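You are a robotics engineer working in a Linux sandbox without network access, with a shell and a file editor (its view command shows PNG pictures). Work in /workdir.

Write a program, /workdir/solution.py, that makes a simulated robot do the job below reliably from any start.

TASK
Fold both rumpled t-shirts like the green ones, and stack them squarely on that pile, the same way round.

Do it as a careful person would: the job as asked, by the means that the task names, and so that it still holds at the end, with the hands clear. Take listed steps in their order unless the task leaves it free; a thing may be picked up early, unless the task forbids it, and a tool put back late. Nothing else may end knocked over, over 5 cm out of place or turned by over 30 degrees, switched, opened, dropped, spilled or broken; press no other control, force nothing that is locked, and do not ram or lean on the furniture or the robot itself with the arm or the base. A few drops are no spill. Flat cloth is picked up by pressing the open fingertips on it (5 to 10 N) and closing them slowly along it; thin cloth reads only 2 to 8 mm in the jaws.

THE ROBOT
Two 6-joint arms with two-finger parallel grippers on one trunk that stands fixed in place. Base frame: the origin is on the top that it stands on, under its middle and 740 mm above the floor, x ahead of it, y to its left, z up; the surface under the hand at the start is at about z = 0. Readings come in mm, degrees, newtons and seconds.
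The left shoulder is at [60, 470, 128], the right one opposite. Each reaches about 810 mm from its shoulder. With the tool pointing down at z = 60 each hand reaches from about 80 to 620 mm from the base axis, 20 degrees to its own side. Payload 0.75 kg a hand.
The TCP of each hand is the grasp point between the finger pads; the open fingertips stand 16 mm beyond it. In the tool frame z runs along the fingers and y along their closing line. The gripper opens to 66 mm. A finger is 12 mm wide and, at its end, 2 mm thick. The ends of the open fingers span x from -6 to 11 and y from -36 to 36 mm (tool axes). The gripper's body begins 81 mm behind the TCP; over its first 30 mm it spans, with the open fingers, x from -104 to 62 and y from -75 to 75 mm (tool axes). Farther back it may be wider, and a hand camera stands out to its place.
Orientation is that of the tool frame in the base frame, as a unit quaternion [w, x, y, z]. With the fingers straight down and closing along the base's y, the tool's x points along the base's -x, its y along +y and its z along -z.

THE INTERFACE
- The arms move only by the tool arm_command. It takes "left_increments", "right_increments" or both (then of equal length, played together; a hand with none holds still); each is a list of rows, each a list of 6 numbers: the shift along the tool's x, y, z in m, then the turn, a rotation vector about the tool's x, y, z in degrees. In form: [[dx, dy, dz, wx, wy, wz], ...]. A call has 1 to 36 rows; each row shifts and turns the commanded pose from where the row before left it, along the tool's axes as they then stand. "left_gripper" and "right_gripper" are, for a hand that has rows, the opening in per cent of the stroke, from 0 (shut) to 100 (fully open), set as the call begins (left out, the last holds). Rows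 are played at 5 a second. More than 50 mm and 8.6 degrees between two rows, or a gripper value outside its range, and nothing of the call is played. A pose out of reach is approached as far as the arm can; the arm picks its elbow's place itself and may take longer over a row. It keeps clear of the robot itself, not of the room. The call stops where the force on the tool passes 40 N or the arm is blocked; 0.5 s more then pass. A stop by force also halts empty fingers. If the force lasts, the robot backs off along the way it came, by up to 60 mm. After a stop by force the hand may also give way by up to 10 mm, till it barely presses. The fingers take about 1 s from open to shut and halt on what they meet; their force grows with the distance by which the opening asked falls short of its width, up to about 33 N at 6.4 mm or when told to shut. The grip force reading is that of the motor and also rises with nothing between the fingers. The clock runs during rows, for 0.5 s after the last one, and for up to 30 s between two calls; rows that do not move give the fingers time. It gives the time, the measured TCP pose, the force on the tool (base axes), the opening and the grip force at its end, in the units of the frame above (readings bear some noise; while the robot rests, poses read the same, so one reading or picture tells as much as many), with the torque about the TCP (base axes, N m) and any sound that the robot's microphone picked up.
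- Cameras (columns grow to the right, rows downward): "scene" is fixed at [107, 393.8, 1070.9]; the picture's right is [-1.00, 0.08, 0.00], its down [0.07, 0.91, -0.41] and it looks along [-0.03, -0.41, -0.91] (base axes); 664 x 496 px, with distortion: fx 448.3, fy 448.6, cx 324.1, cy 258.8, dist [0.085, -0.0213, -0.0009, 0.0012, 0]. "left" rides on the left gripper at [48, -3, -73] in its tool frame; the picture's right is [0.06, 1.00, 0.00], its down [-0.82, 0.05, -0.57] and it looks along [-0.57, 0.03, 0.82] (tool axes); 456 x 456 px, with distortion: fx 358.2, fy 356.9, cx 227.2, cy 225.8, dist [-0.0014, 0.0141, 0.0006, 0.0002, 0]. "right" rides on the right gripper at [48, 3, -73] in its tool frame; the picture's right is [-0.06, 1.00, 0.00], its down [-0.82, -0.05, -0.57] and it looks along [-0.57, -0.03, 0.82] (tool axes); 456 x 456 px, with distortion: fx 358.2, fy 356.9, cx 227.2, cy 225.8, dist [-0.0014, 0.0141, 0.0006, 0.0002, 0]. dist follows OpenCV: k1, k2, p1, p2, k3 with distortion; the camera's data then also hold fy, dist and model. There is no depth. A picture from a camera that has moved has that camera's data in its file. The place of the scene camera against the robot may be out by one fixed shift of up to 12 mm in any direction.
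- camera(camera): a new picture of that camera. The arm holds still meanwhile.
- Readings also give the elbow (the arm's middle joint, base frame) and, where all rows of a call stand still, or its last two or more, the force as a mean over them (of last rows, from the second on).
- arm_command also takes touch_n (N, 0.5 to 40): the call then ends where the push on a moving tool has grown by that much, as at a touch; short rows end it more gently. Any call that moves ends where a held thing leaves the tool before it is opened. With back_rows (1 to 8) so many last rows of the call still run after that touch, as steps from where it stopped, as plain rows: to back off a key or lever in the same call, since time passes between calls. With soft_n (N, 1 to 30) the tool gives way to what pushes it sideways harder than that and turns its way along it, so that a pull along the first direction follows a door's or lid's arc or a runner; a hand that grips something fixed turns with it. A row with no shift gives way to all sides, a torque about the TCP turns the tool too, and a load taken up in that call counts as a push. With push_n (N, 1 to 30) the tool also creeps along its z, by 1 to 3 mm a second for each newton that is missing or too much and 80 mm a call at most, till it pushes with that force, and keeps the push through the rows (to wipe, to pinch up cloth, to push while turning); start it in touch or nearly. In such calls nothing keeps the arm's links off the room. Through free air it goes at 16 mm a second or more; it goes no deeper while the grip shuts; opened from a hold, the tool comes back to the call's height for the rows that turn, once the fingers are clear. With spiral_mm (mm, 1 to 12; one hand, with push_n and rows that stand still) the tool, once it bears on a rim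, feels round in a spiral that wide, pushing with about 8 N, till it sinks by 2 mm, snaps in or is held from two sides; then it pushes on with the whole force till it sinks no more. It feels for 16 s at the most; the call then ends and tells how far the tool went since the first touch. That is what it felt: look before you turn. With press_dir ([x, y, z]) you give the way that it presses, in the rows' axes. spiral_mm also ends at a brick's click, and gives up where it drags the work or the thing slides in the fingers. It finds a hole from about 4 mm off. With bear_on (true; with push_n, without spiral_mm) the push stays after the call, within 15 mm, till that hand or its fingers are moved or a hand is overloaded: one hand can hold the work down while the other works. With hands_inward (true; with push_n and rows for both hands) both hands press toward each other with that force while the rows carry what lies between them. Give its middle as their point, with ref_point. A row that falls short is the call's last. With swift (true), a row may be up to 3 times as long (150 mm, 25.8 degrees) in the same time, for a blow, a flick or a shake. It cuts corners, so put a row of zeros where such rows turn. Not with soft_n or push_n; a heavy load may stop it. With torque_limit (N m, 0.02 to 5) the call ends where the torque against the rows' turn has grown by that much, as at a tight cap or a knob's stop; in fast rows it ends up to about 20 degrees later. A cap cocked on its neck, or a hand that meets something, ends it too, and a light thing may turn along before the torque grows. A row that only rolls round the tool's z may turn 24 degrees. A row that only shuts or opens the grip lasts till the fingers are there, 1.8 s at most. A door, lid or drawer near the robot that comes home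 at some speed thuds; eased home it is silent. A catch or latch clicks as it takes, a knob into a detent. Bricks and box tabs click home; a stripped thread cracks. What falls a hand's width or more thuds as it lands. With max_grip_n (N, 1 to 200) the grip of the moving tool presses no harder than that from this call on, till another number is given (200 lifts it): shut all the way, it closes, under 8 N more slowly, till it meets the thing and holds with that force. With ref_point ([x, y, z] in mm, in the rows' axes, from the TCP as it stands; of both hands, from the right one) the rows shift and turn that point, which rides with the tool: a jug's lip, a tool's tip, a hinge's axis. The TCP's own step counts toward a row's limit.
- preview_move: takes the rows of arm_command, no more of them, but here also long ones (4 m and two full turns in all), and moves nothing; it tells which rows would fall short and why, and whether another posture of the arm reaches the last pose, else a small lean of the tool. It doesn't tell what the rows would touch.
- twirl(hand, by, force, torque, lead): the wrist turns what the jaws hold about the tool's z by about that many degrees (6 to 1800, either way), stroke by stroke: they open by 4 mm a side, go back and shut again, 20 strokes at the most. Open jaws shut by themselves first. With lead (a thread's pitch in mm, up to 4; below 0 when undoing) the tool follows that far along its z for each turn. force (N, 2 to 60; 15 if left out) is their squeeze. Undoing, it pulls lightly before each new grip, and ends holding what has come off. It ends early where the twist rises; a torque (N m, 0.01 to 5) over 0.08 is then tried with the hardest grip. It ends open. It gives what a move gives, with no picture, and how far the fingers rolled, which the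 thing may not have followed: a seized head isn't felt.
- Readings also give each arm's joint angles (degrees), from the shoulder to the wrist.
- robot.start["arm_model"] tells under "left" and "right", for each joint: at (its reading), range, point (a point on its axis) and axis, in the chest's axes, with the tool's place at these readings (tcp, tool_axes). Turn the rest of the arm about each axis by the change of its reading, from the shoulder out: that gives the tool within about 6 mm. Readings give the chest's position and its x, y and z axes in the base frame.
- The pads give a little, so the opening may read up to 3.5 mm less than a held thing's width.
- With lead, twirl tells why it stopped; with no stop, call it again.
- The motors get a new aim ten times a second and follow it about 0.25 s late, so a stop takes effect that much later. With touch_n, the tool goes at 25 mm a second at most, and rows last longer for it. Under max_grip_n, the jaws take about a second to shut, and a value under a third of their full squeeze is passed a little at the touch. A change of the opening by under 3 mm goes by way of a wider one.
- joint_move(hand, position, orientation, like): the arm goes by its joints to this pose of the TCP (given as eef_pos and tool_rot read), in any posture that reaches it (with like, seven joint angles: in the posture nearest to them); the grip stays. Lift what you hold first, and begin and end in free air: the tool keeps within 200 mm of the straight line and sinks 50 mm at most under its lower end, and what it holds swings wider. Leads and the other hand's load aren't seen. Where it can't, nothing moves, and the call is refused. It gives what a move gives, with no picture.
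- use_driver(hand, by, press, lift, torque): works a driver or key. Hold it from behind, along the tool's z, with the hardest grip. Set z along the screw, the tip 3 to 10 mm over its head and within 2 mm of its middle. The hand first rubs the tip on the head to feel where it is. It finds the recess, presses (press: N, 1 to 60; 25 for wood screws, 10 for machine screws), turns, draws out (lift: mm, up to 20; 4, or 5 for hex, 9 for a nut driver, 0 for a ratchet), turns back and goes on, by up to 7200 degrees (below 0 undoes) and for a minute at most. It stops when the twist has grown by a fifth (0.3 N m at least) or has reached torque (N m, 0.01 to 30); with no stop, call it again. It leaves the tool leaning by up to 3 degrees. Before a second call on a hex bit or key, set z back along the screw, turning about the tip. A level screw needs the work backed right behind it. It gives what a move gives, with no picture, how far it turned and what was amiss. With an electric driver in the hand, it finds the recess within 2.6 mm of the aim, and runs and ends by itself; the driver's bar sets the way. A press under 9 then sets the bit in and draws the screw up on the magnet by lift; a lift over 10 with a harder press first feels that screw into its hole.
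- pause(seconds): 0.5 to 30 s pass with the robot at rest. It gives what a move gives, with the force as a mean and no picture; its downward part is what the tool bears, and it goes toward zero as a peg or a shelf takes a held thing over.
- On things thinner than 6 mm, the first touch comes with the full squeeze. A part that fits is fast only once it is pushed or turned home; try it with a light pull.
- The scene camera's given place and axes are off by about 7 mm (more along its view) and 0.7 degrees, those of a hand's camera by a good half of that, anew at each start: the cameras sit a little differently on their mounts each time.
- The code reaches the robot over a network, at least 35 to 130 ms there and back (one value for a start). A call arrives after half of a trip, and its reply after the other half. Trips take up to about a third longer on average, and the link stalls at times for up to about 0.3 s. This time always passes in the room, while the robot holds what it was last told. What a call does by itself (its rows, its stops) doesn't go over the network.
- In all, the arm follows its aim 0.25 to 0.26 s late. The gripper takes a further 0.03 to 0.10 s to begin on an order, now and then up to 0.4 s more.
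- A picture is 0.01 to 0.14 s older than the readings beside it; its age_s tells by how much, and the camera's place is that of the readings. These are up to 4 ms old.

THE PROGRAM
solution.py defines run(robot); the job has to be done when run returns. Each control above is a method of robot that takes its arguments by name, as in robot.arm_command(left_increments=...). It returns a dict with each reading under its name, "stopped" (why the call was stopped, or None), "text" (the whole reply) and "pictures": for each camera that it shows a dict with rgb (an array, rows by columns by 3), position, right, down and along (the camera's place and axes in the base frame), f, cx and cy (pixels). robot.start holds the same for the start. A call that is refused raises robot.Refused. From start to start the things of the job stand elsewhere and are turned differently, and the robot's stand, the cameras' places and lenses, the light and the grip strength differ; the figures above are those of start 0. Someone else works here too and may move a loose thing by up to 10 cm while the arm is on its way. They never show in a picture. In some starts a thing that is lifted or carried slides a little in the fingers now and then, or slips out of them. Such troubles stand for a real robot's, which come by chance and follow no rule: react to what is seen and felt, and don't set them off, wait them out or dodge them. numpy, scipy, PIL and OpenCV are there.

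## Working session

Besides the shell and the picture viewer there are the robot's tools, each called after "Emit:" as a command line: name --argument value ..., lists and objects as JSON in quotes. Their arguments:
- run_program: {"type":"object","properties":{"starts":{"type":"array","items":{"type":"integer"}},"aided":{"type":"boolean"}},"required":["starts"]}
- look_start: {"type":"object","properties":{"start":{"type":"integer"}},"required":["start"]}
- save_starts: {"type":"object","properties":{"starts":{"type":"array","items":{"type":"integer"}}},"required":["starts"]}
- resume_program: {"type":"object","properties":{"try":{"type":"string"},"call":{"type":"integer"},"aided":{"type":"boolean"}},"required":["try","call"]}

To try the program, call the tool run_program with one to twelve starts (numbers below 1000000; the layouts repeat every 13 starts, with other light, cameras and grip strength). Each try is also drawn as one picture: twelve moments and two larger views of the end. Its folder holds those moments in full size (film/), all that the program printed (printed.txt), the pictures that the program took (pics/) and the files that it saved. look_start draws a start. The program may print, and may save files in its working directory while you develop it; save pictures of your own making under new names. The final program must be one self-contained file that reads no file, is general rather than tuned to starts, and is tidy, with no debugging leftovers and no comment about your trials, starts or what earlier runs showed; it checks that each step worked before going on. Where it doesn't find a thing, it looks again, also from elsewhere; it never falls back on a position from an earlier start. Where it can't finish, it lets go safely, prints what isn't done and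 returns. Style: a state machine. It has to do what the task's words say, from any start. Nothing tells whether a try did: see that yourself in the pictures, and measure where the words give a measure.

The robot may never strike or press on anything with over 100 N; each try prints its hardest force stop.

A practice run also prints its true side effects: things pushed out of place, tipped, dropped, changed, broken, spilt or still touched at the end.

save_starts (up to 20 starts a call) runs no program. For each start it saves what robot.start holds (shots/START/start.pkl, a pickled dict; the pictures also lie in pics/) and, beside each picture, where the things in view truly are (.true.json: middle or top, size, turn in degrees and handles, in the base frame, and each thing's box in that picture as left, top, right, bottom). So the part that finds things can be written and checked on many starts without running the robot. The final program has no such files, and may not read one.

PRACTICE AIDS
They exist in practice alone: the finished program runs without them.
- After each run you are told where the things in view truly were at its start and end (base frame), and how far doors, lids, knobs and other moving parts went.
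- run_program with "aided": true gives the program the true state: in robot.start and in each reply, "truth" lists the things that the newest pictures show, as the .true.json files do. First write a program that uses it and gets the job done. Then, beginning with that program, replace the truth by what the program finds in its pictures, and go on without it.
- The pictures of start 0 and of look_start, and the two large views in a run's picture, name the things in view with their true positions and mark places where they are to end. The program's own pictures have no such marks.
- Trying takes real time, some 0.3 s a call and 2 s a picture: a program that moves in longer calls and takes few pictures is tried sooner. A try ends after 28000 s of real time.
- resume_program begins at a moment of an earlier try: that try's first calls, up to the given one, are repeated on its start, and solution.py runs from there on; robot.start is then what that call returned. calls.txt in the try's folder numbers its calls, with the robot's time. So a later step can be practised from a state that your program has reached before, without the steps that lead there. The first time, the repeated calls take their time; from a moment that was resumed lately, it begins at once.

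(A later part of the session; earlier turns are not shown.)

```bash
cd /workdir; cat src/a_head.py src/b_arms.py src/dbg.py
```

```text
import itertools
import re

import cv2
import numpy as np
from scipy import ndimage, optimize
from scipy.spatial.transform import Rotation

HANDS = ("left", "right")
OTHER = {"left": "right", "right": "left"}
SIDE = {"left": 1.0, "right": -1.0}


class Setback(Exception):
    """A step did not work, so the shirt has to be looked at anew."""


class Missed(Setback):
    """The cloth was not caught and lies much as it did, so the step may be tried again."""


class Blocked(Setback):
    """A move did not get to its end."""


class Snagged(Setback):
    """Cloth has stayed on a fingertip of the hand that let it go, and that hand holds it again."""

    def __init__(self, hand):
        super().__init__(hand)
        self.hand = hand

    def __str__(self):
        return f"a shirt is snagged on the {self.hand} hand"


def unit(v):
    v = np.asarray(v, float)
    return v / max(np.linalg.norm(v), 1e-9)


def norm(v):
    return float(np.linalg.norm(v))


def heading(v):
    return float(np.degrees(np.arctan2(v[1], v[0])))


def towards(degrees):
    return np.array([np.cos(np.radians(degrees)), np.sin(np.radians(degrees))])


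def wrap(degrees, period=360.0):
    return (degrees + period / 2) % period - period / 2


def across(v):
    """The vector turned a quarter turn to the left."""
    return np.array([-v[1], v[0]], float)


def turned(points, degrees):
    c, s = towards(degrees)
    return np.asarray(points, float) @ np.array([[c, s], [-s, c]])


# ---------------------------------------------------------------- the arms
# A pose is [x, y, z, yaw, lean, sway] in mm and degrees, and x, y, z is the
# point between the fingertips. Upright, the fingers point down, the hand camera
# looks toward the heading yaw, and the jaws close across that heading. Lean
# tips the fingers away from the arm's shoulder, sway tips them to its left.

UPPER_ARM, FOREARM, HAND_LENGTH, FULL_REACH = 306.0, 300.0, 216.0, 800.0
FINGERTIPS = np.array([2.0, 0.0, 16.0])
STROKE, MARGIN = 66.0, 16.0
HAND_BALLS = np.array([[0, 0, -15, 22], [0, 0, -55, 35], [0, 55, -112, 26], [0, -55, -112, 26], [-82, 0, -115, 28],
                       [-45, 0, -115, 35], [45, 0, -100, 30], [0, 0, -125, 50], [0, 0, -175, 45]], float)


def pose(xy, z, yaw, lean=0.0, sway=0.0):
    return np.array([xy[0], xy[1], z, yaw, lean, sway], float)


def tipping(lean, sway, bearing):
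    x, y = turned([lean, sway], bearing)
    return Rotation.from_rotvec([y, -x, 0.0], degrees=True).as_matrix()


class Arms:
    """Keeps the commanded poses and turns way points into rows."""

    def __init__(self, robot):
        self.robot = robot
        self.reading = robot.start
        chest = np.array(robot.start["chest position"])
        self.shoulder = {h: chest + robot.start["arm_model"][h]["point"][1] for h in HANDS}
        self.aim = {h: self.measured(h) for h in HANDS}
        self.sent = dict(self.aim)
        self.jaws = {h: STROKE for h in HANDS}
        self.obstacle = None

    def axes(self, hand):
        w, x, y, z = self.reading[hand + "_tool_rot"]
        return Rotation.from_quat([x, y, z, w]).as_matrix()

    def tips(self, hand):
        return self.reading[hand + "_eef_pos"] + self.axes(hand) @ FINGERTIPS

    def opening(self, hand):
        return self.reading[hand + "_opening"]

    def push(self, hand):
        return self.reading[hand + "_contact_force"][2]

    def bearing(self, hand, xy):
        return heading(np.asarray(xy[:2]) - self.shoulder[hand][:2])

    def radius(self, hand, xy):
        return norm(np.asarray(xy[:2]) - self.shoulder[hand][:2])

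    def tool_axes(self, hand, p):
        spin = Rotation.from_euler("z", p[3], degrees=True).as_matrix()
        return tipping(p[4], p[5], self.bearing(hand, p)) @ spin @ np.diag([-1.0, 1.0, -1.0])

    def measured(self, hand):
        tips, axes = self.tips(hand), self.axes(hand)
        bearing = self.bearing(hand, tips)
        lean, sway = turned(unit(axes[:2, 2]), -bearing) * np.degrees(np.arccos(np.clip(-axes[2, 2], -1, 1)))
        yaw = heading(-(tipping(lean, sway, bearing).T @ axes)[:, 0])
        by_joints = bearing + SIDE[hand] * self.reading[hand + "_joint angles"][6]
        return pose(tips, tips[2], by_joints + wrap(yaw - by_joints), lean, sway)

    def lag(self, hand):
        """How far the soft joints have left the hand short of its commanded pose."""
        most = np.array([22.0, 22.0, 42.0, 5.0, 5.0, 5.0])
        return np.clip(self.sent[hand] - self.measured(hand), -most, most)

    def resync(self, hand):
        """Stops and presses shift the robot's commanded pose; at rest in free air it lies just above the reading."""
        self.sent[hand] = self.measured(hand) + [0, 0, 5, 0, 0, 0]

    def links(self, hand, p, leans):
        """For the pose with each of these leans: the fingers' direction, and the wrist and elbow from the shoulder."""
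        tilt = np.radians(turned(np.c_[leans, np.full(len(leans), p[5])], self.bearing(hand, p)))
        angle = np.linalg.norm(tilt, axis=1)
        fingers = np.c_[tilt * np.sinc(angle / np.pi)[:, None], -np.cos(angle)]
        wrist = p[:3] - HAND_LENGTH * fingers - self.shoulder[hand]
        span = np.linalg.norm(wrist, axis=1)
        radius = np.linalg.norm(wrist[:, :2], axis=1)
        bend = np.arccos(np.clip((UPPER_ARM ** 2 + span ** 2 - FOREARM ** 2) / (2 * UPPER_ARM * span), -1, 1))
        pitch = np.arctan2(radius, wrist[:, 2]) - bend
        return fingers, wrist, UPPER_ARM * np.c_[wrist[:, :2] * (np.sin(pitch) / radius)[:, None], np.cos(pitch)]

    def strain(self, hand, p, leans):
        """How far (mm or degrees) the pose, with each of these leans, is beyond what the arm does with ease."""
        fingers, wrist, elbow = self.links(hand, p, leans)
        out = wrist[:, :2] / np.linalg.norm(wrist[:, :2], axis=1)[:, None]
        wrist_bend = np.degrees(np.arccos(np.clip(((wrist - elbow) * fingers).sum(1) / FOREARM, -1, 1)))
        # The back of the upper arm stays over the table, since walls may stand beyond it.
        behind = np.maximum(25 - 0.96 * (elbow[:, :2] * out).sum(1) + 0.19 * elbow[:, 2], 0)
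        beside = behind * np.abs(out[:, 1]) + 55 * np.abs(out[:, 0])
        ahead = wrist[:, :2] @ towards(self.bearing(hand, p))
        span = np.linalg.norm(wrist, axis=1)
        # A straight wrist cannot steer the hand, so the fingers always point lower than the forearm.
        droop = np.degrees(np.arcsin(np.clip((wrist - elbow)[:, 2] / FOREARM, -1, 1)) - np.arcsin(fingers[:, 2]))
        return np.max([span - 580, 150 - ahead, wrist_bend - 118, 5 * (13 - droop), behind - 200, beside - 105, 0 * span], axis=0)

    def forearm_roll(self, hand, p):
        fingers, wrist, elbow = (v[0] for v in self.links(hand, p, [p[4]]))
        left = np.r_[across(unit(wrist[:2])), 0.0]
        return abs(heading([fingers @ np.cross(left, unit(wrist - elbow)), fingers @ left]))

    def balls(self, hand, p):
        """The arm in this pose as a row of balls: x, y, z and radius."""
        _, wrist, elbow = (v[0] for v in self.links(hand, p, [p[4]]))
        arm = self.shoulder[hand] + np.vstack([np.linspace(wrist, elbow, 7), np.linspace(elbow, np.zeros(3), 7)])
        return np.vstack([np.c_[p[:3] + HAND_BALLS[:, :3] @ self.tool_axes(hand, p).T, HAND_BALLS[:, 3]],
                          np.c_[arm, np.full(len(arm), 42.0)]])

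    def clearance(self, poses):
        """The least gap between the arms in these poses, and between them and the trunk."""
        balls = [self.balls(hand, p) for hand, p in poses.items()]
        gaps = [np.min(np.linalg.norm(b[:, :2], axis=1) - b[:, 3] - np.where(b[:, 2] < 50, 52, 22)) for b in balls]
        if len(balls) == 2:
            a, b = balls
            gaps.append(np.min(np.linalg.norm(a[:, None, :3] - b[:, :3], axis=2) - a[:, None, 3] - b[:, 3]) - 12)
        return min(gaps)

    def crowding(self, hand, p):
        """How deep the hand in this pose would be in the obstacle."""
        balls = self.balls(hand, p)
        return max(0.0, np.max(balls[:, 3] - self.obstacle.distance(balls[:, :3]))) if self.obstacle else 0.0

    def nearest_hand(self, xy):
        return min(HANDS, key=lambda h: self.radius(h, xy))

    def tipped(self, hand, xy, z, yaw, tilt):
        """The pose in which the fingers are tipped toward the direction of tilt, by as many degrees as it is long."""
        return pose(xy, z, yaw, *turned(tilt, -self.bearing(hand, xy)))

    def tilt(self, hand):
        return turned(self.aim[hand][4:], self.bearing(hand, self.aim[hand]))

    def postures(self, hand, xy, level, closing, care, slant, twists=(-100, 100)):
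        """Poses at this place, best first, each with what speaks against it.

        The jaws should close along the heading closing; care tells how much that matters.
        The line from one fingertip to the other rises toward that heading by slant degrees.
        """
        bearing = self.bearing(hand, xy)
        found = []
        for twist in [0.0, *(wrap(closing + 90 - bearing) + np.arange(-360, 361, 15))]:
            awry = wrap(bearing + twist + 90 - closing, 180.0)
            for pitch in range(-40, 61, 10) if twists[0] <= twist <= twists[1] else ():
                tilt = pitch * towards(bearing + twist) + slant * towards(closing + awry)
                p = self.tipped(hand, xy, level + 22.0, bearing + twist, tilt)
                if self.strain(hand, p, [p[4]])[0] == 0 and (abs(p[5]) < 1 or self.forearm_roll(hand, p) < 50):
                    crowding = self.crowding(hand, p - [0, 0, 15, 0, 0, 0])
                    found.append((care * awry ** 2 + pitch ** 2 + 0.05 * twist ** 2 + 8 * crowding ** 2, p))
        return sorted((f for f in found if self.clearance({hand: f[1]}) > MARGIN), key=lambda f: f[0])

    def best_postures(self, options):
        """Of each hand's postures, those that go best together, with their cost; None if none do."""
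        for choice in sorted(itertools.product(*options.values()), key=lambda c: sum(f[0] for f in c))[:3000]:
            poses = {hand: f[1] for hand, f in zip(options, choice)}
            raised = {hand: p + [0, 0, 100, 0, 0, 0] for hand, p in poses.items()}
            if self.clearance({**self.sent, **poses}) > MARGIN and self.clearance({**self.sent, **raised}) > 0:
                return poses, sum(f[0] for f in choice)
        return None, np.inf

    def within_reach(self, hand, p):
        """The pose, with its lean changed as little as it takes for the arm to get there."""
        out = p[:3] - self.shoulder[hand]
        p = p - np.r_[unit(out[:2]) * max(0.0, norm(out) - FULL_REACH), 0, 0, 0, 0]
        leans = p[4] + np.arange(-120.0, 120.5, 0.5)
        leans = leans[(leans > -50) & (leans < 115)]
        best = np.argmin(self.strain(hand, p, leans) * 100 + np.abs(leans - p[4]))
        return np.r_[p[:4], leans[best], p[5]]

    def can_follow(self, ways):
        """Whether the hands can go through these way points without meeting anything or twisting too far."""
        for points in zip(*(np.concatenate([np.linspace(a, b, 5) for a, b in zip(w, w[1:])]) for w in ways.values())):
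            poses = {h: self.within_reach(h, p) for h, p in zip(ways, points)}
            if self.clearance(poses) < -8 or any(abs(p[3] - self.bearing(h, p)) > 160 for h, p in poses.items()):
                return False
        return True

    def between(self, hand, a, b, share, swing):
        p = a + (b - a) * share
        if swing:
            radius = self.radius(hand, a) * (1 - share) + self.radius(hand, b) * share
            bearing = self.bearing(hand, a) * (1 - share) + self.bearing(hand, b) * share
            p[:2] = self.shoulder[hand][:2] + radius * towards(bearing)
        return self.within_reach(hand, p)

    def plan(self, ways, speed, swing):
        """Poses, one a row, that take the hands through their way points in step."""
        rows = {h: [] for h in ways}
        start = dict(self.aim)
        shares = np.linspace(0, 1, 13)
        for ends in zip(*ways.values()):
            ends = dict(zip(ways, ends))
            cost = np.full(len(shares) - 1, 1e-6)
            for h in ways:
                steps = np.diff([self.between(h, start[h], ends[h], s, swing) for s in shares], axis=0)
                cost = np.max([cost, np.linalg.norm(steps[:, :3], axis=1) / (speed / 5),
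                               np.linalg.norm(steps[:, 3:], axis=1) / max(7.5, speed / 32)], axis=0)
            total = np.r_[0, np.cumsum(cost)]
            count = max(1, int(np.ceil(total[-1] - 0.02)))
            for share in np.interp(np.linspace(0, total[-1], count + 1)[1:], total, shares):
                for h in ways:
                    rows[h].append(self.between(h, start[h], ends[h], share, swing))
            start.update(ends)
        return rows

    def clearance_on(self, ways, swing=False):
        rows = self.plan(ways, 200.0, swing)
        return min(self.clearance({**self.sent, **dict(zip(rows, poses))}) for poses in zip(*rows.values()))

    def increments(self, rows, most_shift, most_turn):
        """Rows for arm_command; a step that is too long for one row is split."""
        out = {h: [] for h in rows}
        last = dict(self.sent)
        for poses in zip(*rows.values()):
            steps = {}
            for h, p in zip(rows, poses):
                old, new = self.tool_axes(h, last[h]), self.tool_axes(h, p)
                steps[h] = (old, p[:3] - last[h][:3] - (new - old) @ FINGERTIPS,
                            Rotation.from_matrix(old.T @ new).as_rotvec(degrees=True))
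                last[h] = p
            parts = 1 + int(max(max(norm(s) / most_shift, norm(t) / most_turn) for _, s, t in steps.values()))
            for h, (axes, shift, turn) in steps.items():
                for _ in range(parts):
                    out[h].append(np.r_[axes.T @ shift / 1000 / parts, turn / parts].tolist())
                    axes = axes @ Rotation.from_rotvec(turn / parts, degrees=True).as_matrix()
        return out

    def move(self, ways, speed=230.0, swing=False, jaws=None, wait=0, **options):
        """Takes each hand through its way point or list of them; jaws gives openings in mm.

        Tells whether a touch that was asked for ended the move, and raises Blocked if anything else did.
        """
        ways = {h: np.atleast_2d(w).astype(float) for h, w in ways.items()}
        poses = self.plan(ways, speed, swing)
        scale = 3 if options.get("swift") else 1
        rows = self.increments(poses, 49.8 * scale, 8.55 * scale)
        before = dict(self.sent)
        for h in ways:
            rows[h] += [[0.0] * 6] * wait
            self.aim[h], self.sent[h] = ways[h][-1], poses[h][-1]
            if jaws and h in jaws:
                self.jaws[h] = jaws[h]
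                options[h + "_gripper"] = float(np.clip(100 * jaws[h] / STROKE, 0, 100))
        for first in range(0, len(next(iter(rows.values()))), 36):
            part = {h + "_increments": r[first:first + 36] for h, r in rows.items()}
            self.reading = self.robot.arm_command(**part, **options)
            why = self.reading["stopped"]
            if why and "as was asked" in why:
                for h in ways:
                    self.aim[h] = self.sent[h] = self.nearest_on_way(h, [before[h]] + poses[h])
                return True
            shortfalls = re.findall(r"(\w+) hand out of reach.*?short by ([\d.]+) mm and ([\d.]+) deg", self.reading["text"])
            if why or any(max(float(mm), float(degrees)) > 20 for _, mm, degrees in shortfalls):
                for h in ways:
                    self.aim[h] = self.sent[h] = self.measured(h)
                raise Blocked(why or "a pose was out of reach")
            for hand, _, _ in shortfalls:
                self.resync(hand)
        return False

    def nearest_on_way(self, hand, way):
        dense = np.concatenate([np.linspace(a, b, 30) for a, b in zip(way, way[1:])])
        return dense[np.argmin(np.linalg.norm(dense[:, :3] - self.tips(hand), axis=1))]

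    def shifted(self, hand, xy=(0.0, 0.0), z=0.0, tilt=(0.0, 0.0)):
        return self.aim[hand] + np.r_[xy[:2], z, 0.0, turned(tilt, -self.bearing(hand, self.aim[hand]))]

    def at_height(self, hand, z):
        return self.shifted(hand, z=z - self.aim[hand][2])


import os, time, pickle, json
START = int(os.getcwd().split('start')[-1].split('_')[0]) if 'start' in os.getcwd() else -1
_T0 = time.time()
def log(*a):
    with open('log.txt', 'a') as f:
        print(f'[{time.time()-_T0:5.0f}]', *[np.round(x, 1).tolist() if isinstance(x, np.ndarray) else (round(float(x), 2) if isinstance(x, (float, np.floating)) else x) for x in a], file=f)
class Spy:
    def __init__(s, r):
        s._r = r; s.start = r.start; s.Refused = r.Refused; s.n = 0; s.truth = r.start.get('truth'); s.last = r.start
        os.makedirs('rec', exist_ok=True)
        pickle.dump(r.start, open('rec/000_start.pkl', 'wb'))
    def th(s, name):
        for t in s.truth or []:
            if t['name'].startswith(name): return t
    def __getattr__(s, name):
        def f(**kw):
            r = getattr(s._r, name)(**kw); s.n += 1; s.last = {**s.last, **r}
            if r.get('truth'): s.truth = r['truth']
            if name == 'camera':
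                pickle.dump(s.last, open(f"rec/{s.n:03d}_{kw['camera']}.pkl", 'wb'))
                log(f"   #{s.n} pic {kw['camera']}")
            else:
                o = {k: v for k, v in kw.items() if 'incr' not in k}
                for h in HANDS:
                    if h + '_increments' in kw:
                        log(f"   #{s.n} t={r['clock']:.1f} {h[0]} n={len(kw[h+'_increments'])} p={r[h+'_eef_pos']} F={r[h+'_contact_force']} o={r[h+'_opening']} ff={r[h+'_finger_force']}", ' '.join(f'{k}={v if not isinstance(v,float) else round(v)}' for k, v in o.items()), ('STOP ' + r['stopped'][:110]) if r['stopped'] else '')
                ex = [l for l in r['text'].split('\n') if not l.startswith(('left_', 'right_', 'chest', 'clock', 'left joints', 'right joints', 'stopped'))]
                if ex: log('      text:', ' | '.join(ex)[:300])
            return r
        return f
def guard(f):
    def g(robot):
        import traceback
        try: f(robot)
        except Exception: log('CRASH', traceback.format_exc()); print('CRASH', traceback.format_exc()[-200:])
    return g

P = {}
RESUME = None
class _Pk(pickle.Pickler):
    def persistent_id(s, o):
        if isinstance(o, Spy): return 'robot'
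        if isinstance(o, type) and globals().get(o.__name__) is o and o.__name__ != 'Rotation': return o.__name__
def dump(job, state):
    import gzip
    with gzip.open(f'rec/state_{job.robot.n:03d}.gz', 'wb', 1) as f: _Pk(f, 4).dump((job, state.__name__, job.robot.n))
def restore(robot, path):
    import gzip
    class U(pickle.Unpickler):
        def persistent_load(s, k): return robot if k == 'robot' else globals()[k]
    job, name, robot.n = U(gzip.open(path, 'rb')).load()
    robot.last = {**job.arms.reading, **robot.last}
    return job, getattr(job, P.get('state', name))
def peek(job, *cams):
    for c in cams or ('scene', 'left', 'right'): job.eyes.robot.camera(camera=c)
_move = Arms.move
def _logged(s, ways, **k):
    c = s.clearance_on({h: np.atleast_2d(w).astype(float) for h, w in ways.items()}, k.get('swing', False))
    if c < 0: log('   TIGHT', c)
    r = _move(s, ways, **k)
    with open('lags.txt', 'a') as f:
        for h in ways: print(json.dumps([s.robot.n, h, s.sent[h].round(2).tolist(), s.measured(h).round(2).tolist(), list(s.reading[h + '_joint angles']), 'push_n' in k]), file=f)
    return r
Arms.move = _logged
```

```bash
cd /workdir; sed -n 265,385p src/f_job.py
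```

```text
            yaws[h] = self.arms.aim[h][3] + wrap(wanted - heading(inward))
        self.lay(yaws, span, height, end, MIDDLE, {h: -22 * towards(-SIDE[h] * inward_heading) for h in HANDS})

    def open_out(self):
        """Lays a doubled shirt out again, by its hem if both corners show, or else by what brings them to light."""
        lie = find_lies(self.sight)[0]
        corners = [c for c in corners_of(self.sight) if self.hands.tries_at(c[0]) < 2]
        self.shirt.opened += 1

        def showing(point):
            near = [c for c in corners if norm(c[0] - lie.place(point)) < 50]
            return min(near, key=lambda c: norm(c[0] - lie.place(point)) + 150 * c[2])[:2] if near else None

        hems, cuffs = [showing(p) for p in both_sides(HEM)], [showing(p) for p in both_sides(CUFF_TOP)]
        log('lie', lie.score, 'hems', [h and h[0].tolist() for h in hems], [h and h[0].tolist() for h in cuffs])
        holds = [(hems, 45, 2 * HEM[1] - 45, 410.0, NEAR_LIMIT), (cuffs, 70, 2 * CUFF_TOP[1] - 70, 340.0, 150.0),
                 ([hems[0], cuffs[0]], 45, 270.0, 400.0, 130.0), ([hems[1], cuffs[1]], 45, 270.0, 400.0, 130.0)]
        for points, *how in holds if lie.score > 0.65 and self.shirt.opened <= 4 else ():
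            if all(points) and norm(points[0][0] - points[1][0]) > 110:
                hold = self.best_hold(points, face_up=points is not hems)
                if hold:
                    self.hold_and_lay(*hold, *how)
                    return self.assess
        return self.unfurl

    def spread(self):
        """Takes the open shirt by its shoulders and drapes it, face down, along the table beside the pile."""
        arms, hands, frame = self.arms, self.hands, self.shirt.frame
        local = frame.local(MAP_XY[self.sight.cloth])
        face = -1 if self.sight.face_up else 1
        hold = np.clip(min(side * reach(local, 1, SHOULDER[0] - 24, side) for side in (1, -1)) - 14, 118, 130)
        drop = np.interp(hold, (NECK[1], SHOULDER[1], CUFF_TOP[1]), (NECK[0], SHOULDER[0], CUFF_TOP[0])) - 27
        collar = min(self.pile_on_map()[:, 1].min() - 20, WORK_AREA[:, 1].max() + 20)
        board = Frame((self.eyes.on_map((BOARD_X, 0.0))[0], collar - NECK[0]), BOARD_HEADING)

        def stations(yaws, width, *rows):
            ways = {h: [] for h in HANDS}
            for (centre, z, angle), h in itertools.product(rows, HANDS):
                xy = self.eyes.for_arm(h, centre + SIDE[h] * width / 2 * towards(angle))
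                # Low down, a hand that reaches over the pile stands upright to keep off it.
                lean = np.interp(z, (60, 250), (0, 32)) if h == self.pile.hand and xy[0] > centre[0] else 27 + 5 * SIDE[h]
                ways[h].append(pose(xy, hands.floor[h] + z, yaws[h] + angle, lean))
            return ways

        def drape(yaws, angle):
            path = ((40, drop - 70), (drop - 55, 130), (drop - 14, 55), (drop, 10))
            return stations(yaws, 2 * hold - 4, *[(board.place((along, 0)), z, angle) for along, z in path])

        choices = []
        for side in (1, -1):
            asides = {h: side * SIDE[h] * hold for h in HANDS}
            grips = {h: edge_grip(frame.place((reach(local, 0, v), v)), -frame.ahead, 27.0, slant=3.0) for h, v in asides.items()}
            line, new_line = 90 + wrap(frame.angle + side * 90 - 90), board.angle + side * face * 90
            poses, cost = hands.postures(grips, 1.5)
            if poses and abs(line - 90) <= 110:
                yaws = {h: p[3] - line - wrap(p[3] - line, 180.0) for h, p in poses.items()}
                if arms.can_follow(drape(yaws, new_line)):
                    choices.append((cost, grips, yaws, line, new_line))
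        if not choices:
            return self.open_out
        _, grips, yaws, line, new_line = min(choices, key=lambda c: c[0])
        log('spread hold', hold, line, new_line, board.origin)
        hands.pinch(grips, self.sight, self.shirt.colour, care=1.5)
        hands.carry(stations(yaws, 2 * hold - 22, (frame.place((drop - 70, 0)), 130, line),
                             (self.eyes.on_map(HANGING_PLACE), drop + 60, (line + new_line) / 2),
                             (board.place((60, -25)), drop + 50, new_line)))
        hands.trace(stations(yaws, 2 * hold - 4, (board.place((-30, -5)), drop + 25, new_line)), wait=2)
        hands.trace(drape(yaws, new_line), speed=200)
        hands.let_go({h: 32 * board.ahead for h in HANDS})
        self.laid_down(board.place(PATTERN))
        self.shirt.spreads += 1
        return self.assess

    # -------- folding

    def crease(self, frame, local, side):
        """The line, from the hem to the cuff, along which this side is folded. The second goes by where the first came to lie."""
        half, ends = self.pile.block.size[1] / 2, (HEM[0], CUFF_TOP[0])
        # The cloth takes a fold a little farther out than planned at the hem, and farther in at the sleeve.
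        wider = np.array([4.0, 7.0])
        if side > 0:
            stations = (40, 120, 200, 290)
            first = np.array([reach(local, 1, along, -1) for along in stations]) + half
            log('other side', first)
            if np.abs(first).max() > 38:
                raise Setback("the first side did not stay folded")
            wider = np.clip(np.polyval(np.polyfit(stations, first, 1), ends) + (-7, 4), -14, 13)
        start, end = frame.place(np.c_[ends, side * (half + wider)])
        log('crease', wider)
        return Frame(start, heading(end - start))

    def fold_side(self):
        """Takes a cuff and the corner of the hem below it, and turns that side over onto the back."""
        arms, hands, shirt = self.arms, self.hands, self.shirt
        side = (-1, 1)[shirt.sides_folded]
        shirt.frame = frame = side_frame(self.look(shirt), shirt.frame, side)
        log('frame', frame.origin, frame.angle)
        local = frame.local(MAP_XY[self.sight.cloth])
        crease = self.crease(frame, local, side)
        inward = -side * crease.aside
        grips = {h: edge_grip(frame.place((along, reach(local, 1, along, side))), inward, 30.0, gap=36.0, slant=3.0, follow=1.2)
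                 for h, along in zip(HANDS, (CUFF_TOP[0] - 18, 22.0))}
        hands.pinch(grips, self.sight, shirt.colour, care=2.0)
        ways = {}
        for h, grip in grips.items():
            flap = side * crease.local(grip.held)[1]
            height = hands.floor[h] + (20 if shirt.sides_folded and h == "left" else 15)
            end = arms.tipped(h, grip.held + 2 * flap * inward + hands.offset[h], height, arms.aim[h][3], arms.tilt(h) - 25 * inward)
            ways[h] = arc(arms.measured(h), end, (0.1, 0.45, 0.8, 1, 1), (0.62 * flap + 18) * np.array([0.65, 1, 0.7, 0.15, 0]))
        hands.trace(ways, speed=160)
        hands.let_go({h: 30 * inward for h in HANDS})
        shirt.sides_folded += 1
        return self.fold_side if shirt.sides_folded < 2 else self.swing_strip

    def find_strip(self):
        """The frame of the shirt if it lies as a straight strip, or else None."""
        strip = Block(self.look(self.shirt, 8.0).cloth, self.shirt.frame.angle)
        log('strip', strip.frame.origin, strip.frame.angle, strip.size, strip.sticks_out, strip.full, np.array([[reach(strip.frame.local(MAP_XY[self.sight.cloth]), 1, u, s) for u in (-160, -80, 0, 80, 140)] for s in (1, -1)]))
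        sized = np.abs(strip.size - (NAPE[0], self.pile.block.size[1])).max() < 30
        return strip.frame if sized and strip.sticks_out < 30 and strip.full > 0.9 else None
```

Emit:
resume_program --try "022_start86" --call 97

```text
start 86: the program ran to its end; ended at 261 s after 54 calls; force stops 0; side effects: tee blue is still touched; picture: runs/024_start86/film.png
truly, at the start (base frame, mm): yellow t-shirt middle [277.0, -397.0, 22.0], its own corners (two of the hem, then the upper outer ends) [[314.0, -388.0, 6.0], [328.0, -405.0, 2.0], [274.0, -341.0, 3.0], [330.0, -466.0, 1.0]], the middle of its top edge [231.0, -400.0, 4.0], 25% lying open; blue t-shirt middle [83.0, 235.0, 22.0], its own corners (two of the hem, then the upper outer ends) [[169.0, 243.0, 2.0], [88.0, 319.0, 1.0], [29.0, 305.0, 1.0], [185.0, 170.0, 1.0]], the middle of its top edge [22.0, 237.0, 2.0], 26% lying open; folded green t-shirt middle [350.0, 294.0, 30.0], turned 91.0 degrees; folded green t-shirt middle [344.0, 289.0, 10.0], turned 89.0 degrees; red plug middle [292.0, -698.0, 7.0], turned 0.0 degrees; grey plug middle [433.0, -705.0, 6.0], turned 0.0 degrees; black plug middle [339.0, -740.0, 6.0], turned 0.0 degrees; blue plug middle [386.0, -730.0, 7.0], turned 0.0 degrees
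truly, at the end (base frame, mm): yellow t-shirt middle [358.0, -463.0, 21.0], its own corners (two of the hem, then the upper outer ends) [[385.0, -447.0, 11.0], [396.0, -464.0, 2.0], [354.0, -390.0, 3.0], [398.0, -516.0, 1.0]], the middle of its top edge [294.0, -456.0, 4.0], 26% lying open; blue t-shirt middle [292.0, 344.0, 77.0], its own corners (two of the hem, then the upper outer ends) [[186.0, 296.0, 2.0], [226.0, 185.0, 2.0], [183.0, 292.0, 25.0], [393.0, 403.0, 142.0]], the middle of its top edge [331.0, 419.0, 137.0], 28% lying open; folded green t-shirt middle [348.0, 295.0, 30.0], turned 92.0 degrees; folded green t-shirt middle [342.0, 289.0, 10.0], turned 89.0 degrees; grey plug middle [433.0, -705.0, 6.0], turned 0.0 degrees; red plug middle [292.0, -698.0, 7.0], turned 0.0 degrees; blue plug middle [386.0, -730.0, 7.0], turned 0.0 degrees; black plug middle [339.0, -740.0, 6.0], turned 0.0 degrees
Not done: only 0 of the 2 shirts folded and stacked.
```

```bash
cd /workdir; cut -c1-230 runs/024_start86/log.txt | grep -v traced
```

```text
[   20]    #98 t=161.0 l n=1 p=[383.6, 146.0, 92.2] F=[-0.4, 0.4, 0.2] o=2.2 ff=33.1 left_gripper=0 right_gripper=0 
[   20]    #98 t=161.0 r n=1 p=[133.8, 160.6, 86.1] F=[1.0, 3.8, -1.5] o=0.0 ff=24.4 left_gripper=0 right_gripper=0 
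[   20] [True, False]
[   20] SETBACK Snagged('left')
[   20] STATE pull_free
[   20]    TIGHT -0.24
[   74]    #99 t=166.3 l n=21 p=[292.1, 47.0, 252.7] F=[0.6, 0.0, -2.6] o=2.2 ff=33.0 swift=True 
[   74]    #99 t=166.3 r n=21 p=[385.1, -470.8, 207.1] F=[2.4, 0.1, 0.8] o=0.0 ff=23.1 swift=True 
[  102]    #100 t=169.2 l n=11 p=[291.1, -148.9, 487.3] F=[-0.5, 0.6, 0.4] o=2.2 ff=33.0 swift=True 
[  102]    #100 t=169.2 r n=11 p=[384.7, -470.9, 207.1] F=[1.5, -0.1, 1.3] o=0.0 ff=23.6 swift=True 
[  149]    #101 t=173.2 l n=17 p=[151.5, 214.9, 123.6] F=[1.2, -2.7, -0.2] o=2.2 ff=33.2  
[  151]    #102 pic scene
[  152] pinch {'right': [262.0, -134.0, 22.0, 86.0, 0.0, 0.0]} 196.31
[  186]    #103 t=177.0 r n=11 p=[262.9, -133.4, 43.3] F=[-1.0, 0.8, 1.9] o=44.5 ff=0.1 swift=True right_gripper=67 
[  188]    #104 pic scene
[  191]    #105 pic right
[  192] match right [262.9, -135.5] guess [-12.1, -11.5] got [-10.1, -13.5] 0.99
[  203]    #106 t=178.4 r n=2 p=[265.0, -134.4, 27.6] F=[1.3, 1.1, 0.8] o=44.5 ff=0.1  
[  219]    #107 t=180.1 r n=5 p=[265.0, -134.5, 18.0] F=[-1.7, -4.3, 16.6] o=44.5 ff=0.3 push_n=6 
[  219] contact right miss [-1.6, 0.8] z 2.0 F 16.6
[  221]    #108 pic right
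[  283]    #109 t=186.4 r n=4 p=[249.9, -131.9, 17.2] F=[-11.3, -9.6, 18.5] o=4.0 ff=6.0 right_gripper=0 
[  283] pinched right miss [-7.8, -5.8] 1.21 4.0
[  285]    #110 pic right
[  318]    #111 t=190.2 l n=19 p=[145.9, 213.0, 337.7] F=[0.2, 0.1, 1.0] o=55.1 ff=0.1 left_gripper=83 STOP stopped in row 16 (right hand): the held thing left the tool; the commanded pose is now the measured one
[  318] SETBACK Blocked('stopped in row 16 (right hand): the held thing left the tool; the commanded pose is now the measured one')
[  318] STATE recover
[  320]    #112 pic scene
[  330]    #113 t=191.7 l n=1 p=[145.4, 213.0, 336.6] F=[1.3, -1.1, 1.1] o=45.0 ff=0.0 left_gripper=68 right_gripper=68 
[  330]    #113 t=191.7 r n=1 p=[250.4, -130.7, 17.9] F=[1.0, 0.3, 0.3] o=45.0 ff=0.1 left_gripper=68 right_gripper=68 
[  338]    #114 t=192.7 l n=2 p=[146.9, 213.5, 404.8] F=[-0.2, 0.1, -1.8] o=45.0 ff=0.1  
[  338]    #114 t=192.7 r n=2 p=[249.0, -133.1, 83.6] F=[-0.3, 0.8, -2.5] o=45.0 ff=0.0  
[  350]    #115 t=194.1 l n=1 p=[146.5, 214.8, 407.2] F=[0.7, 0.6, -0.4] o=2.0 ff=33.0 left_gripper=0 right_gripper=0 
[  350]    #115 t=194.1 r n=1 p=[248.2, -132.5, 84.8] F=[0.8, 1.9, -0.7] o=0.0 ff=23.4 left_gripper=0 right_gripper=0 
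[  350] empty? [2.0, 0.0]
[  350] SETBACK Snagged('left')
[  350] STATE pull_free
[  381]    #116 t=196.6 l n=8 p=[288.5, 50.1, 271.2] F=[-0.9, 1.9, 0.1] o=2.0 ff=33.2 swift=True 
[  381]    #116 t=196.6 r n=8 p=[381.2, -463.8, 212.9] F=[3.8, 0.3, 0.4] o=0.0 ff=23.6 swift=True 
[  413]    #117 t=199.5 l n=11 p=[295.2, -145.1, 495.5] F=[0.0, 0.8, 0.3] o=2.0 ff=33.3 swift=True 
[  413]    #117 t=199.5 r n=11 p=[380.7, -463.8, 212.8] F=[3.5, 0.4, 1.1] o=0.0 ff=23.9 swift=True 
[  452]    #118 t=203.5 l n=17 p=[146.7, 215.5, 133.6] F=[0.1, -1.8, -0.1] o=2.0 ff=32.9  
[  456]    #119 pic scene
[  456] pinch {'right': [302.0, -121.0, 22.0, 110.0, 0.0, 0.0]} 227.02
[  491]    #120 t=207.7 r n=13 p=[289.0, -115.7, 52.8] F=[0.8, -0.6, 1.6] o=44.1 ff=0.1 swift=True right_gripper=67 
[  494]    #121 pic scene
[  498]    #122 pic right
[  498] match right [289.6, -117.6] guess [-10.8, -12.3] got [-10.8, -12.3] 0.99
[  509]    #123 t=209.2 r n=2 p=[299.6, -119.6, 26.7] F=[0.1, -0.3, 2.3] o=44.1 ff=0.0  
[  527]    #124 t=210.8 r n=5 p=[301.5, -116.3, 18.9] F=[-0.9, -1.5, 15.0] o=44.3 ff=0.7 push_n=6 
[  527] contact right miss [-1.2, -2.9] z 2.89 F 15.0
[  530]    #125 pic right
[  589]    #126 t=217.1 r n=4 p=[301.4, -115.4, 17.7] F=[0.1, 0.2, 10.6] o=3.8 ff=7.1 right_gripper=0 
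[  589] pinched right miss [-19.1, -16.5] 1.67 3.8
[  591]    #127 pic right
[  639]    #128 t=221.9 l n=19 p=[144.3, 219.0, 427.8] F=[0.1, -0.6, 2.1] o=54.4 ff=0.0 left_gripper=83 STOP stopped in row 19 (right hand): the held thing left the tool; the commanded pose is now the measured one
[  639] SETBACK Blocked('stopped in row 19 (right hand): the held thing left the tool; the commanded pose is now the measured one')
[  639] STATE recover
[  642]    #129 pic scene
[  650]    #130 t=222.8 l n=1 p=[144.4, 217.0, 426.0] F=[1.2, -2.0, 3.1] o=45.4 ff=0.0 left_gripper=68 right_gripper=68 
[  650]    #130 t=222.8 r n=1 p=[301.5, -111.1, 18.7] F=[5.8, 5.1, 2.8] o=43.6 ff=0.0 left_gripper=68 right_gripper=68 
[  661]    #131 t=224.0 l n=3 p=[143.7, 224.0, 497.4] F=[0.1, 0.9, -4.4] o=45.4 ff=0.0  
[  661]    #131 t=224.0 r n=3 p=[295.7, -114.6, 82.3] F=[0.8, 0.7, -1.6] o=44.8 ff=0.0  
[  674]    #132 t=225.4 l n=1 p=[143.5, 224.1, 499.1] F=[0.5, 0.9, 0.0] o=1.8 ff=33.1 left_gripper=0 right_gripper=0 
[  674]    #132 t=225.4 r n=1 p=[295.5, -113.6, 84.4] F=[1.3, 1.2, -1.7] o=0.0 ff=24.1 left_gripper=0 right_gripper=0 
[  674] empty? [1.8, 0.0]
[  674] SETBACK Snagged('left')
[  674] STATE pull_free
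[  700]    #133 t=228.1 l n=10 p=[289.3, 51.1, 272.2] F=[-4.1, 4.8, 0.1] o=1.8 ff=32.6 swift=True 
[  700]    #133 t=228.1 r n=10 p=[377.8, -460.1, 205.2] F=[3.3, -0.2, 0.5] o=0.0 ff=24.2 swift=True 
[  730]    #134 t=231.0 l n=11 p=[296.4, -146.2, 496.5] F=[-0.5, 1.4, -0.5] o=1.8 ff=32.6 swift=True 
[  730]    #134 t=231.0 r n=11 p=[376.8, -459.9, 204.5] F=[2.9, 0.0, 0.2] o=0.0 ff=24.2 swift=True 
[  772]    #135 t=235.0 l n=17 p=[146.9, 213.8, 134.0] F=[0.8, -2.0, 0.2] o=1.8 ff=33.0  
[  775]    #136 pic scene
[  775] pinch {'right': [360.0, -80.0, 22.0, 127.0, 0.0, 0.0]} 260.74
[  818]    #137 t=239.6 r n=15 p=[340.6, -64.0, 54.1] F=[-0.1, 0.8, 1.6] o=44.3 ff=0.1 swift=True right_gripper=67 
[  820]    #138 pic scene
[  824]    #139 pic right
[  824] match right [342.0, -65.1] guess [-8.8, -12.6] got [-12.8, -12.6] 0.99
[  834]    #140 t=241.1 r n=2 p=[356.3, -78.5, 28.0] F=[0.4, 0.1, 1.3] o=44.3 ff=0.0  
[  847]    #141 t=242.6 r n=5 p=[355.4, -78.6, 17.9] F=[-1.8, -3.4, 13.3] o=44.8 ff=2.2 push_n=6 
[  847] contact right miss [-0.5, 0.1] z 1.89 F 13.3
[  849]    #142 pic right
[  901]    #143 t=248.9 r n=4 p=[350.2, -80.0, 17.2] F=[-7.7, -9.6, 17.0] o=3.8 ff=7.3 right_gripper=0 
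[  901] pinched right miss [-8.6, -15.8] 1.2 3.8
[  903]    #144 pic right
[  949]    #145 t=253.1 l n=19 p=[145.8, 217.9, 381.1] F=[0.4, 0.4, 1.3] o=55.4 ff=0.1 left_gripper=83 STOP stopped in row 18 (right hand): the held thing left the tool; the commanded pose is now the measured one
[  949] SETBACK Blocked('stopped in row 18 (right hand): the held thing left the tool; the commanded pose is now the measured one')
[  949] STATE recover
[  952]    #146 pic scene
[  961]    #147 t=254.6 l n=1 p=[145.5, 218.2, 379.8] F=[0.1, -1.0, 1.5] o=45.4 ff=0.0 left_gripper=68 right_gripper=68 
[  961]    #147 t=254.6 r n=1 p=[351.4, -79.6, 17.9] F=[1.4, 0.6, 1.0] o=44.8 ff=0.0 left_gripper=68 right_gripper=68 
[  970]    #148 t=255.6 l n=2 p=[145.1, 218.4, 448.8] F=[-0.2, 0.6, -3.1] o=45.4 ff=0.1  
[  970]    #148 t=255.6 r n=2 p=[349.3, -82.8, 80.8] F=[0.2, 1.1, -1.7] o=44.8 ff=0.1  
[  982]    #149 t=257.0 l n=1 p=[144.9, 218.6, 450.4] F=[1.0, -1.7, 0.2] o=1.8 ff=33.2 left_gripper=0 right_gripper=0 
[  982]    #149 t=257.0 r n=1 p=[348.6, -82.1, 81.9] F=[0.1, -0.5, -2.2] o=0.0 ff=25.8 left_gripper=0 right_gripper=0 
[  982] empty? [1.8, 0.0]
[  982] SETBACK Snagged('left')
[  982] STATE finish
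[ 1026]    #150 t=260.5 l n=13 p=[381.8, 470.1, 213.5] F=[0.7, 0.2, 0.6] o=1.8 ff=33.1 swift=True 
[ 1026]    #150 t=260.5 r n=13 p=[378.7, -459.0, 206.1] F=[3.5, 0.4, 1.1] o=0.0 ff=25.9 swift=True 
[ 1026]    resync left [0.2, -0.0, 2.5, 0.5, 0.3, 0.3]
[ 1026]    resync right [3.3, -11.4, 9.9, -2.7, 0.3, -1.8]
[ 1029]    #151 pic scene
```

View /workdir/runs/024_start86/film.png

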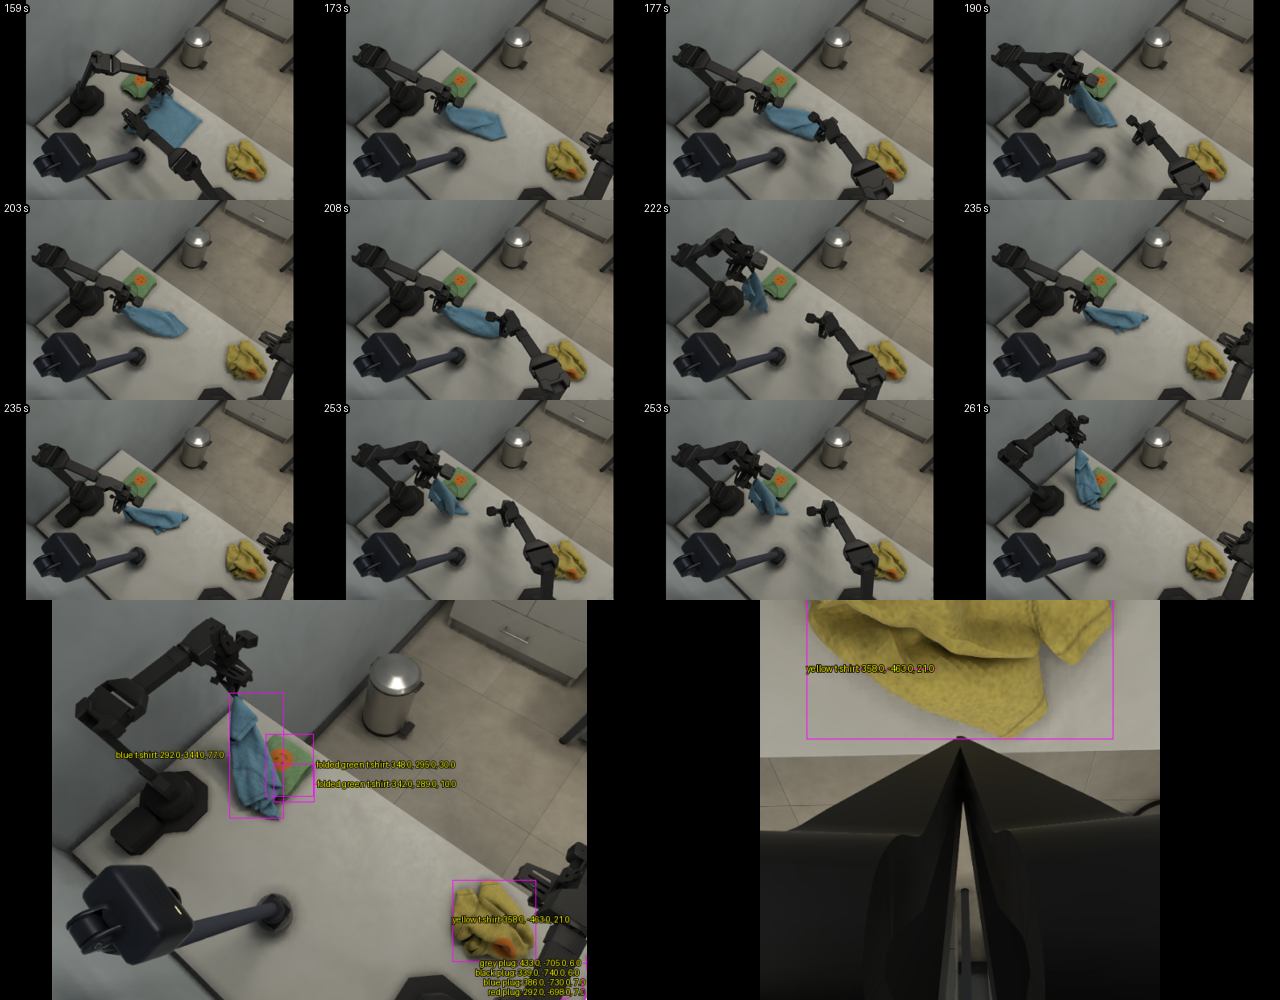

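```bash
cd /workdir; ls runs/023_start86/pics runs/024_start86/pics; cat src/x1.py; cut -c1-200 runs/023_start86/log.txt | head -60; cat tools/raw.py
```

```text
runs/023_start86/pics:
120_right.json
120_right.png
121_left.json
121_left.png
122_scene.json
122_scene.png
124_right.json
124_right.png
125_left.json
125_left.png
126_scene.json
126_scene.png
129_left.json
129_left.png
130_scene.json
130_scene.png
133_left.json
133_left.png
134_scene.json
134_scene.png
136_left.json
136_left.png
137_scene.json
137_scene.png
139_left.json
139_left.png
140_scene.json
140_scene.png
142_left.json
142_left.png
143_scene.json
143_scene.png
145_left.json
145_left.png
146_scene.json
146_scene.png

runs/024_start86/pics:
126_scene.json
126_scene.png
128_scene.json
128_scene.png
129_right.json
129_right.png
132_right.json
132_right.png
135_right.json
135_right.png
137_scene.json
137_scene.png
145_scene.json
145_scene.png
147_scene.json
147_scene.png
148_right.json
148_right.png
151_right.json
151_right.png
153_right.json
153_right.png
156_scene.json
156_scene.png
164_scene.json
164_scene.png
166_scene.json
166_scene.png
167_right.json
167_right.png
170_right.json
170_right.png
172_right.json
172_right.png
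175_scene.json
175_scene.png
180_scene.json
180_scene.png
def trials(self):
    arms, hands, frame = self.arms, self.hands, self.shirt.frame
    for along, bite, gap, slant, follow in ((30,24,36,12,True),(100,24,40,28,True),(170,24,46,48,True),(60,24,34,5,True)):
        log('TRIAL', along, bite, gap, slant, follow)
        self.sight = self.look(self.shirt)
        local = frame.local(MAP_XY[self.sight.cloth]); sides, grips = self.sides(frame), {}
        for hand, side in sides.items():
            edge = frame.place((along, side * (side * local[np.abs(local[:, 0] - along) < 5, 1]).max()))
            grips[hand] = edge_grip(edge, -side * frame.aside, bite, gap, slant, follow)
        try: hands.pinch(grips, self.sight, self.shirt.colour, care=5.0)
        except Setback as e: log('fail', e)
        log('tilts', {h: np.round(turned(arms.measured(h)[4:], arms.bearing(h, arms.aim[h]))).tolist() for h in HANDS})
        arms.move({h: arms.shifted(h, z=35) for h in HANDS}); peek(self, 'left', 'right')
        arms.move({h: arms.shifted(h, z=-28) for h in HANDS})
        hands.let_go({h: 35 * s * frame.aside for h, s in sides.items()})
    return self.finish
Job.trials = trials
_R = RESUME
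def RESUME(robot):
    job, _ = _R(robot); return job, job.trials
[ 1630]    #98 pic right
[ 1630] PEEK start
[ 1633]    #99 pic left
[ 1635]    #100 pic scene
[ 1652]    #101 t=161.4 l n=3 p=[384.3, 143.9, 177.6] F=[0.0, 0.3, -2.7] o=22.1 ff=0.1  
[ 1652]    #101 t=161.4 r n=3 p=[132.1, 162.2, 160.5] F=[0.1, 6.5, 0.8] o=22.3 ff=0.0  
[ 1654]    #102 pic right
[ 1654] PEEK up
[ 1655]    #103 pic left
[ 1658]    #104 pic scene
[ 1695]    #105 t=164.7 r n=12 p=[386.1, -470.9, 206.1] F=[3.2, 0.0, 0.4] o=22.3 ff=0.0 swift=True 
[ 1695]    resync right [-4.2, 0.9, 9.9, -0.0, 0.1, -0.1]
[ 1709]    #106 t=166.0 l n=1 p=[384.2, 143.9, 180.2] F=[-0.3, 0.5, -3.0] o=65.7 ff=0.1 left_gripper=100 
[ 1709] PEEK open
[ 1711]    #107 pic left
[ 1716]    #108 pic scene
[ 1735]    #109 t=168.0 l n=1 p=[383.9, 142.6, 180.4] F=[1.8, -2.3, -0.2] o=2.0 ff=32.9 left_gripper=0 
[ 1753]    #110 t=169.6 l n=1 p=[383.7, 142.5, 180.7] F=[1.6, -3.1, 0.6] o=66.1 ff=0.1 left_gripper=100 
[ 1753] PEEK shutopen
[ 1755]    #111 pic left
[ 1758]    #112 pic scene
[ 1806]    #113 t=173.9 l n=18 p=[291.3, -65.8, 237.2] F=[0.4, 0.7, -1.0] o=66.1 ff=0.1  
[ 1806] PEEK middle
[ 1813]    #114 pic left
[ 1815]    #115 pic scene
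[ 1871]    #116 t=177.6 l n=14 p=[292.1, -68.8, 239.6] F=[0.7, -2.7, 0.8] o=66.1 ff=0.1 swift=True 
[ 1871] PEEK flick
[ 1873]    #117 pic left
[ 1875]    #118 pic scene
[ 1925]    #119 t=182.0 l n=18 p=[290.7, -67.1, 239.8] F=[2.3, -3.6, 0.7] o=66.1 ff=0.1 swift=True 
[ 1925] PEEK twist
[ 1927]    #120 pic left
[ 1929]    #121 pic scene
[ 1958]    #122 t=184.7 l n=10 p=[286.0, -66.2, 431.8] F=[1.8, -2.9, 2.1] o=66.1 ff=0.1  
[ 1958] PEEK high
[ 1961]    #123 pic left
[ 1963]    #124 pic scene
# raw.py out cols size run_start:n,n,... ; scene pictures are cropped round the given 3-D point (env C) with half size R
exec(open('/workdir/tools/lib.py').read())
cols,size=int(sys.argv[1]),int(sys.argv[2]);C=np.array(eval(os.environ.get('C','300,120,80')),float);R=float(os.environ.get('R',330));ims=[];lab=[]
for a in sys.argv[3:]:
    d,ns=a.split(':');run,st=d.split('_')
    for n in ns.split(','):
        f=glob.glob(f'/workdir/runs/{run}_start{st}*/rec/{int(n):03d}_*.pkl');f=[x for x in f if x.split('start')[1].split('/')[0].split('_')[0]==st][0];cam=f.split('_')[-1][:-4];p=pickle.load(open(f,'rb'))['pictures'][cam];im=p['rgb'][:,:,::-1].copy()
        if cam=='scene':
            c=project(p,C);r=int(R*p['f']/((C-p['position'])@p['along']));im=cv2.getRectSubPix(im,(2*r,2*r),(float(c[0]),float(c[1])))
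        ims.append(cv2.resize(im,(size,size),interpolation=cv2.INTER_CUBIC));lab.append(f's{st} #{n}')
mont(ims,'/workdir/pics/m1.png',cols,1,lab)
```

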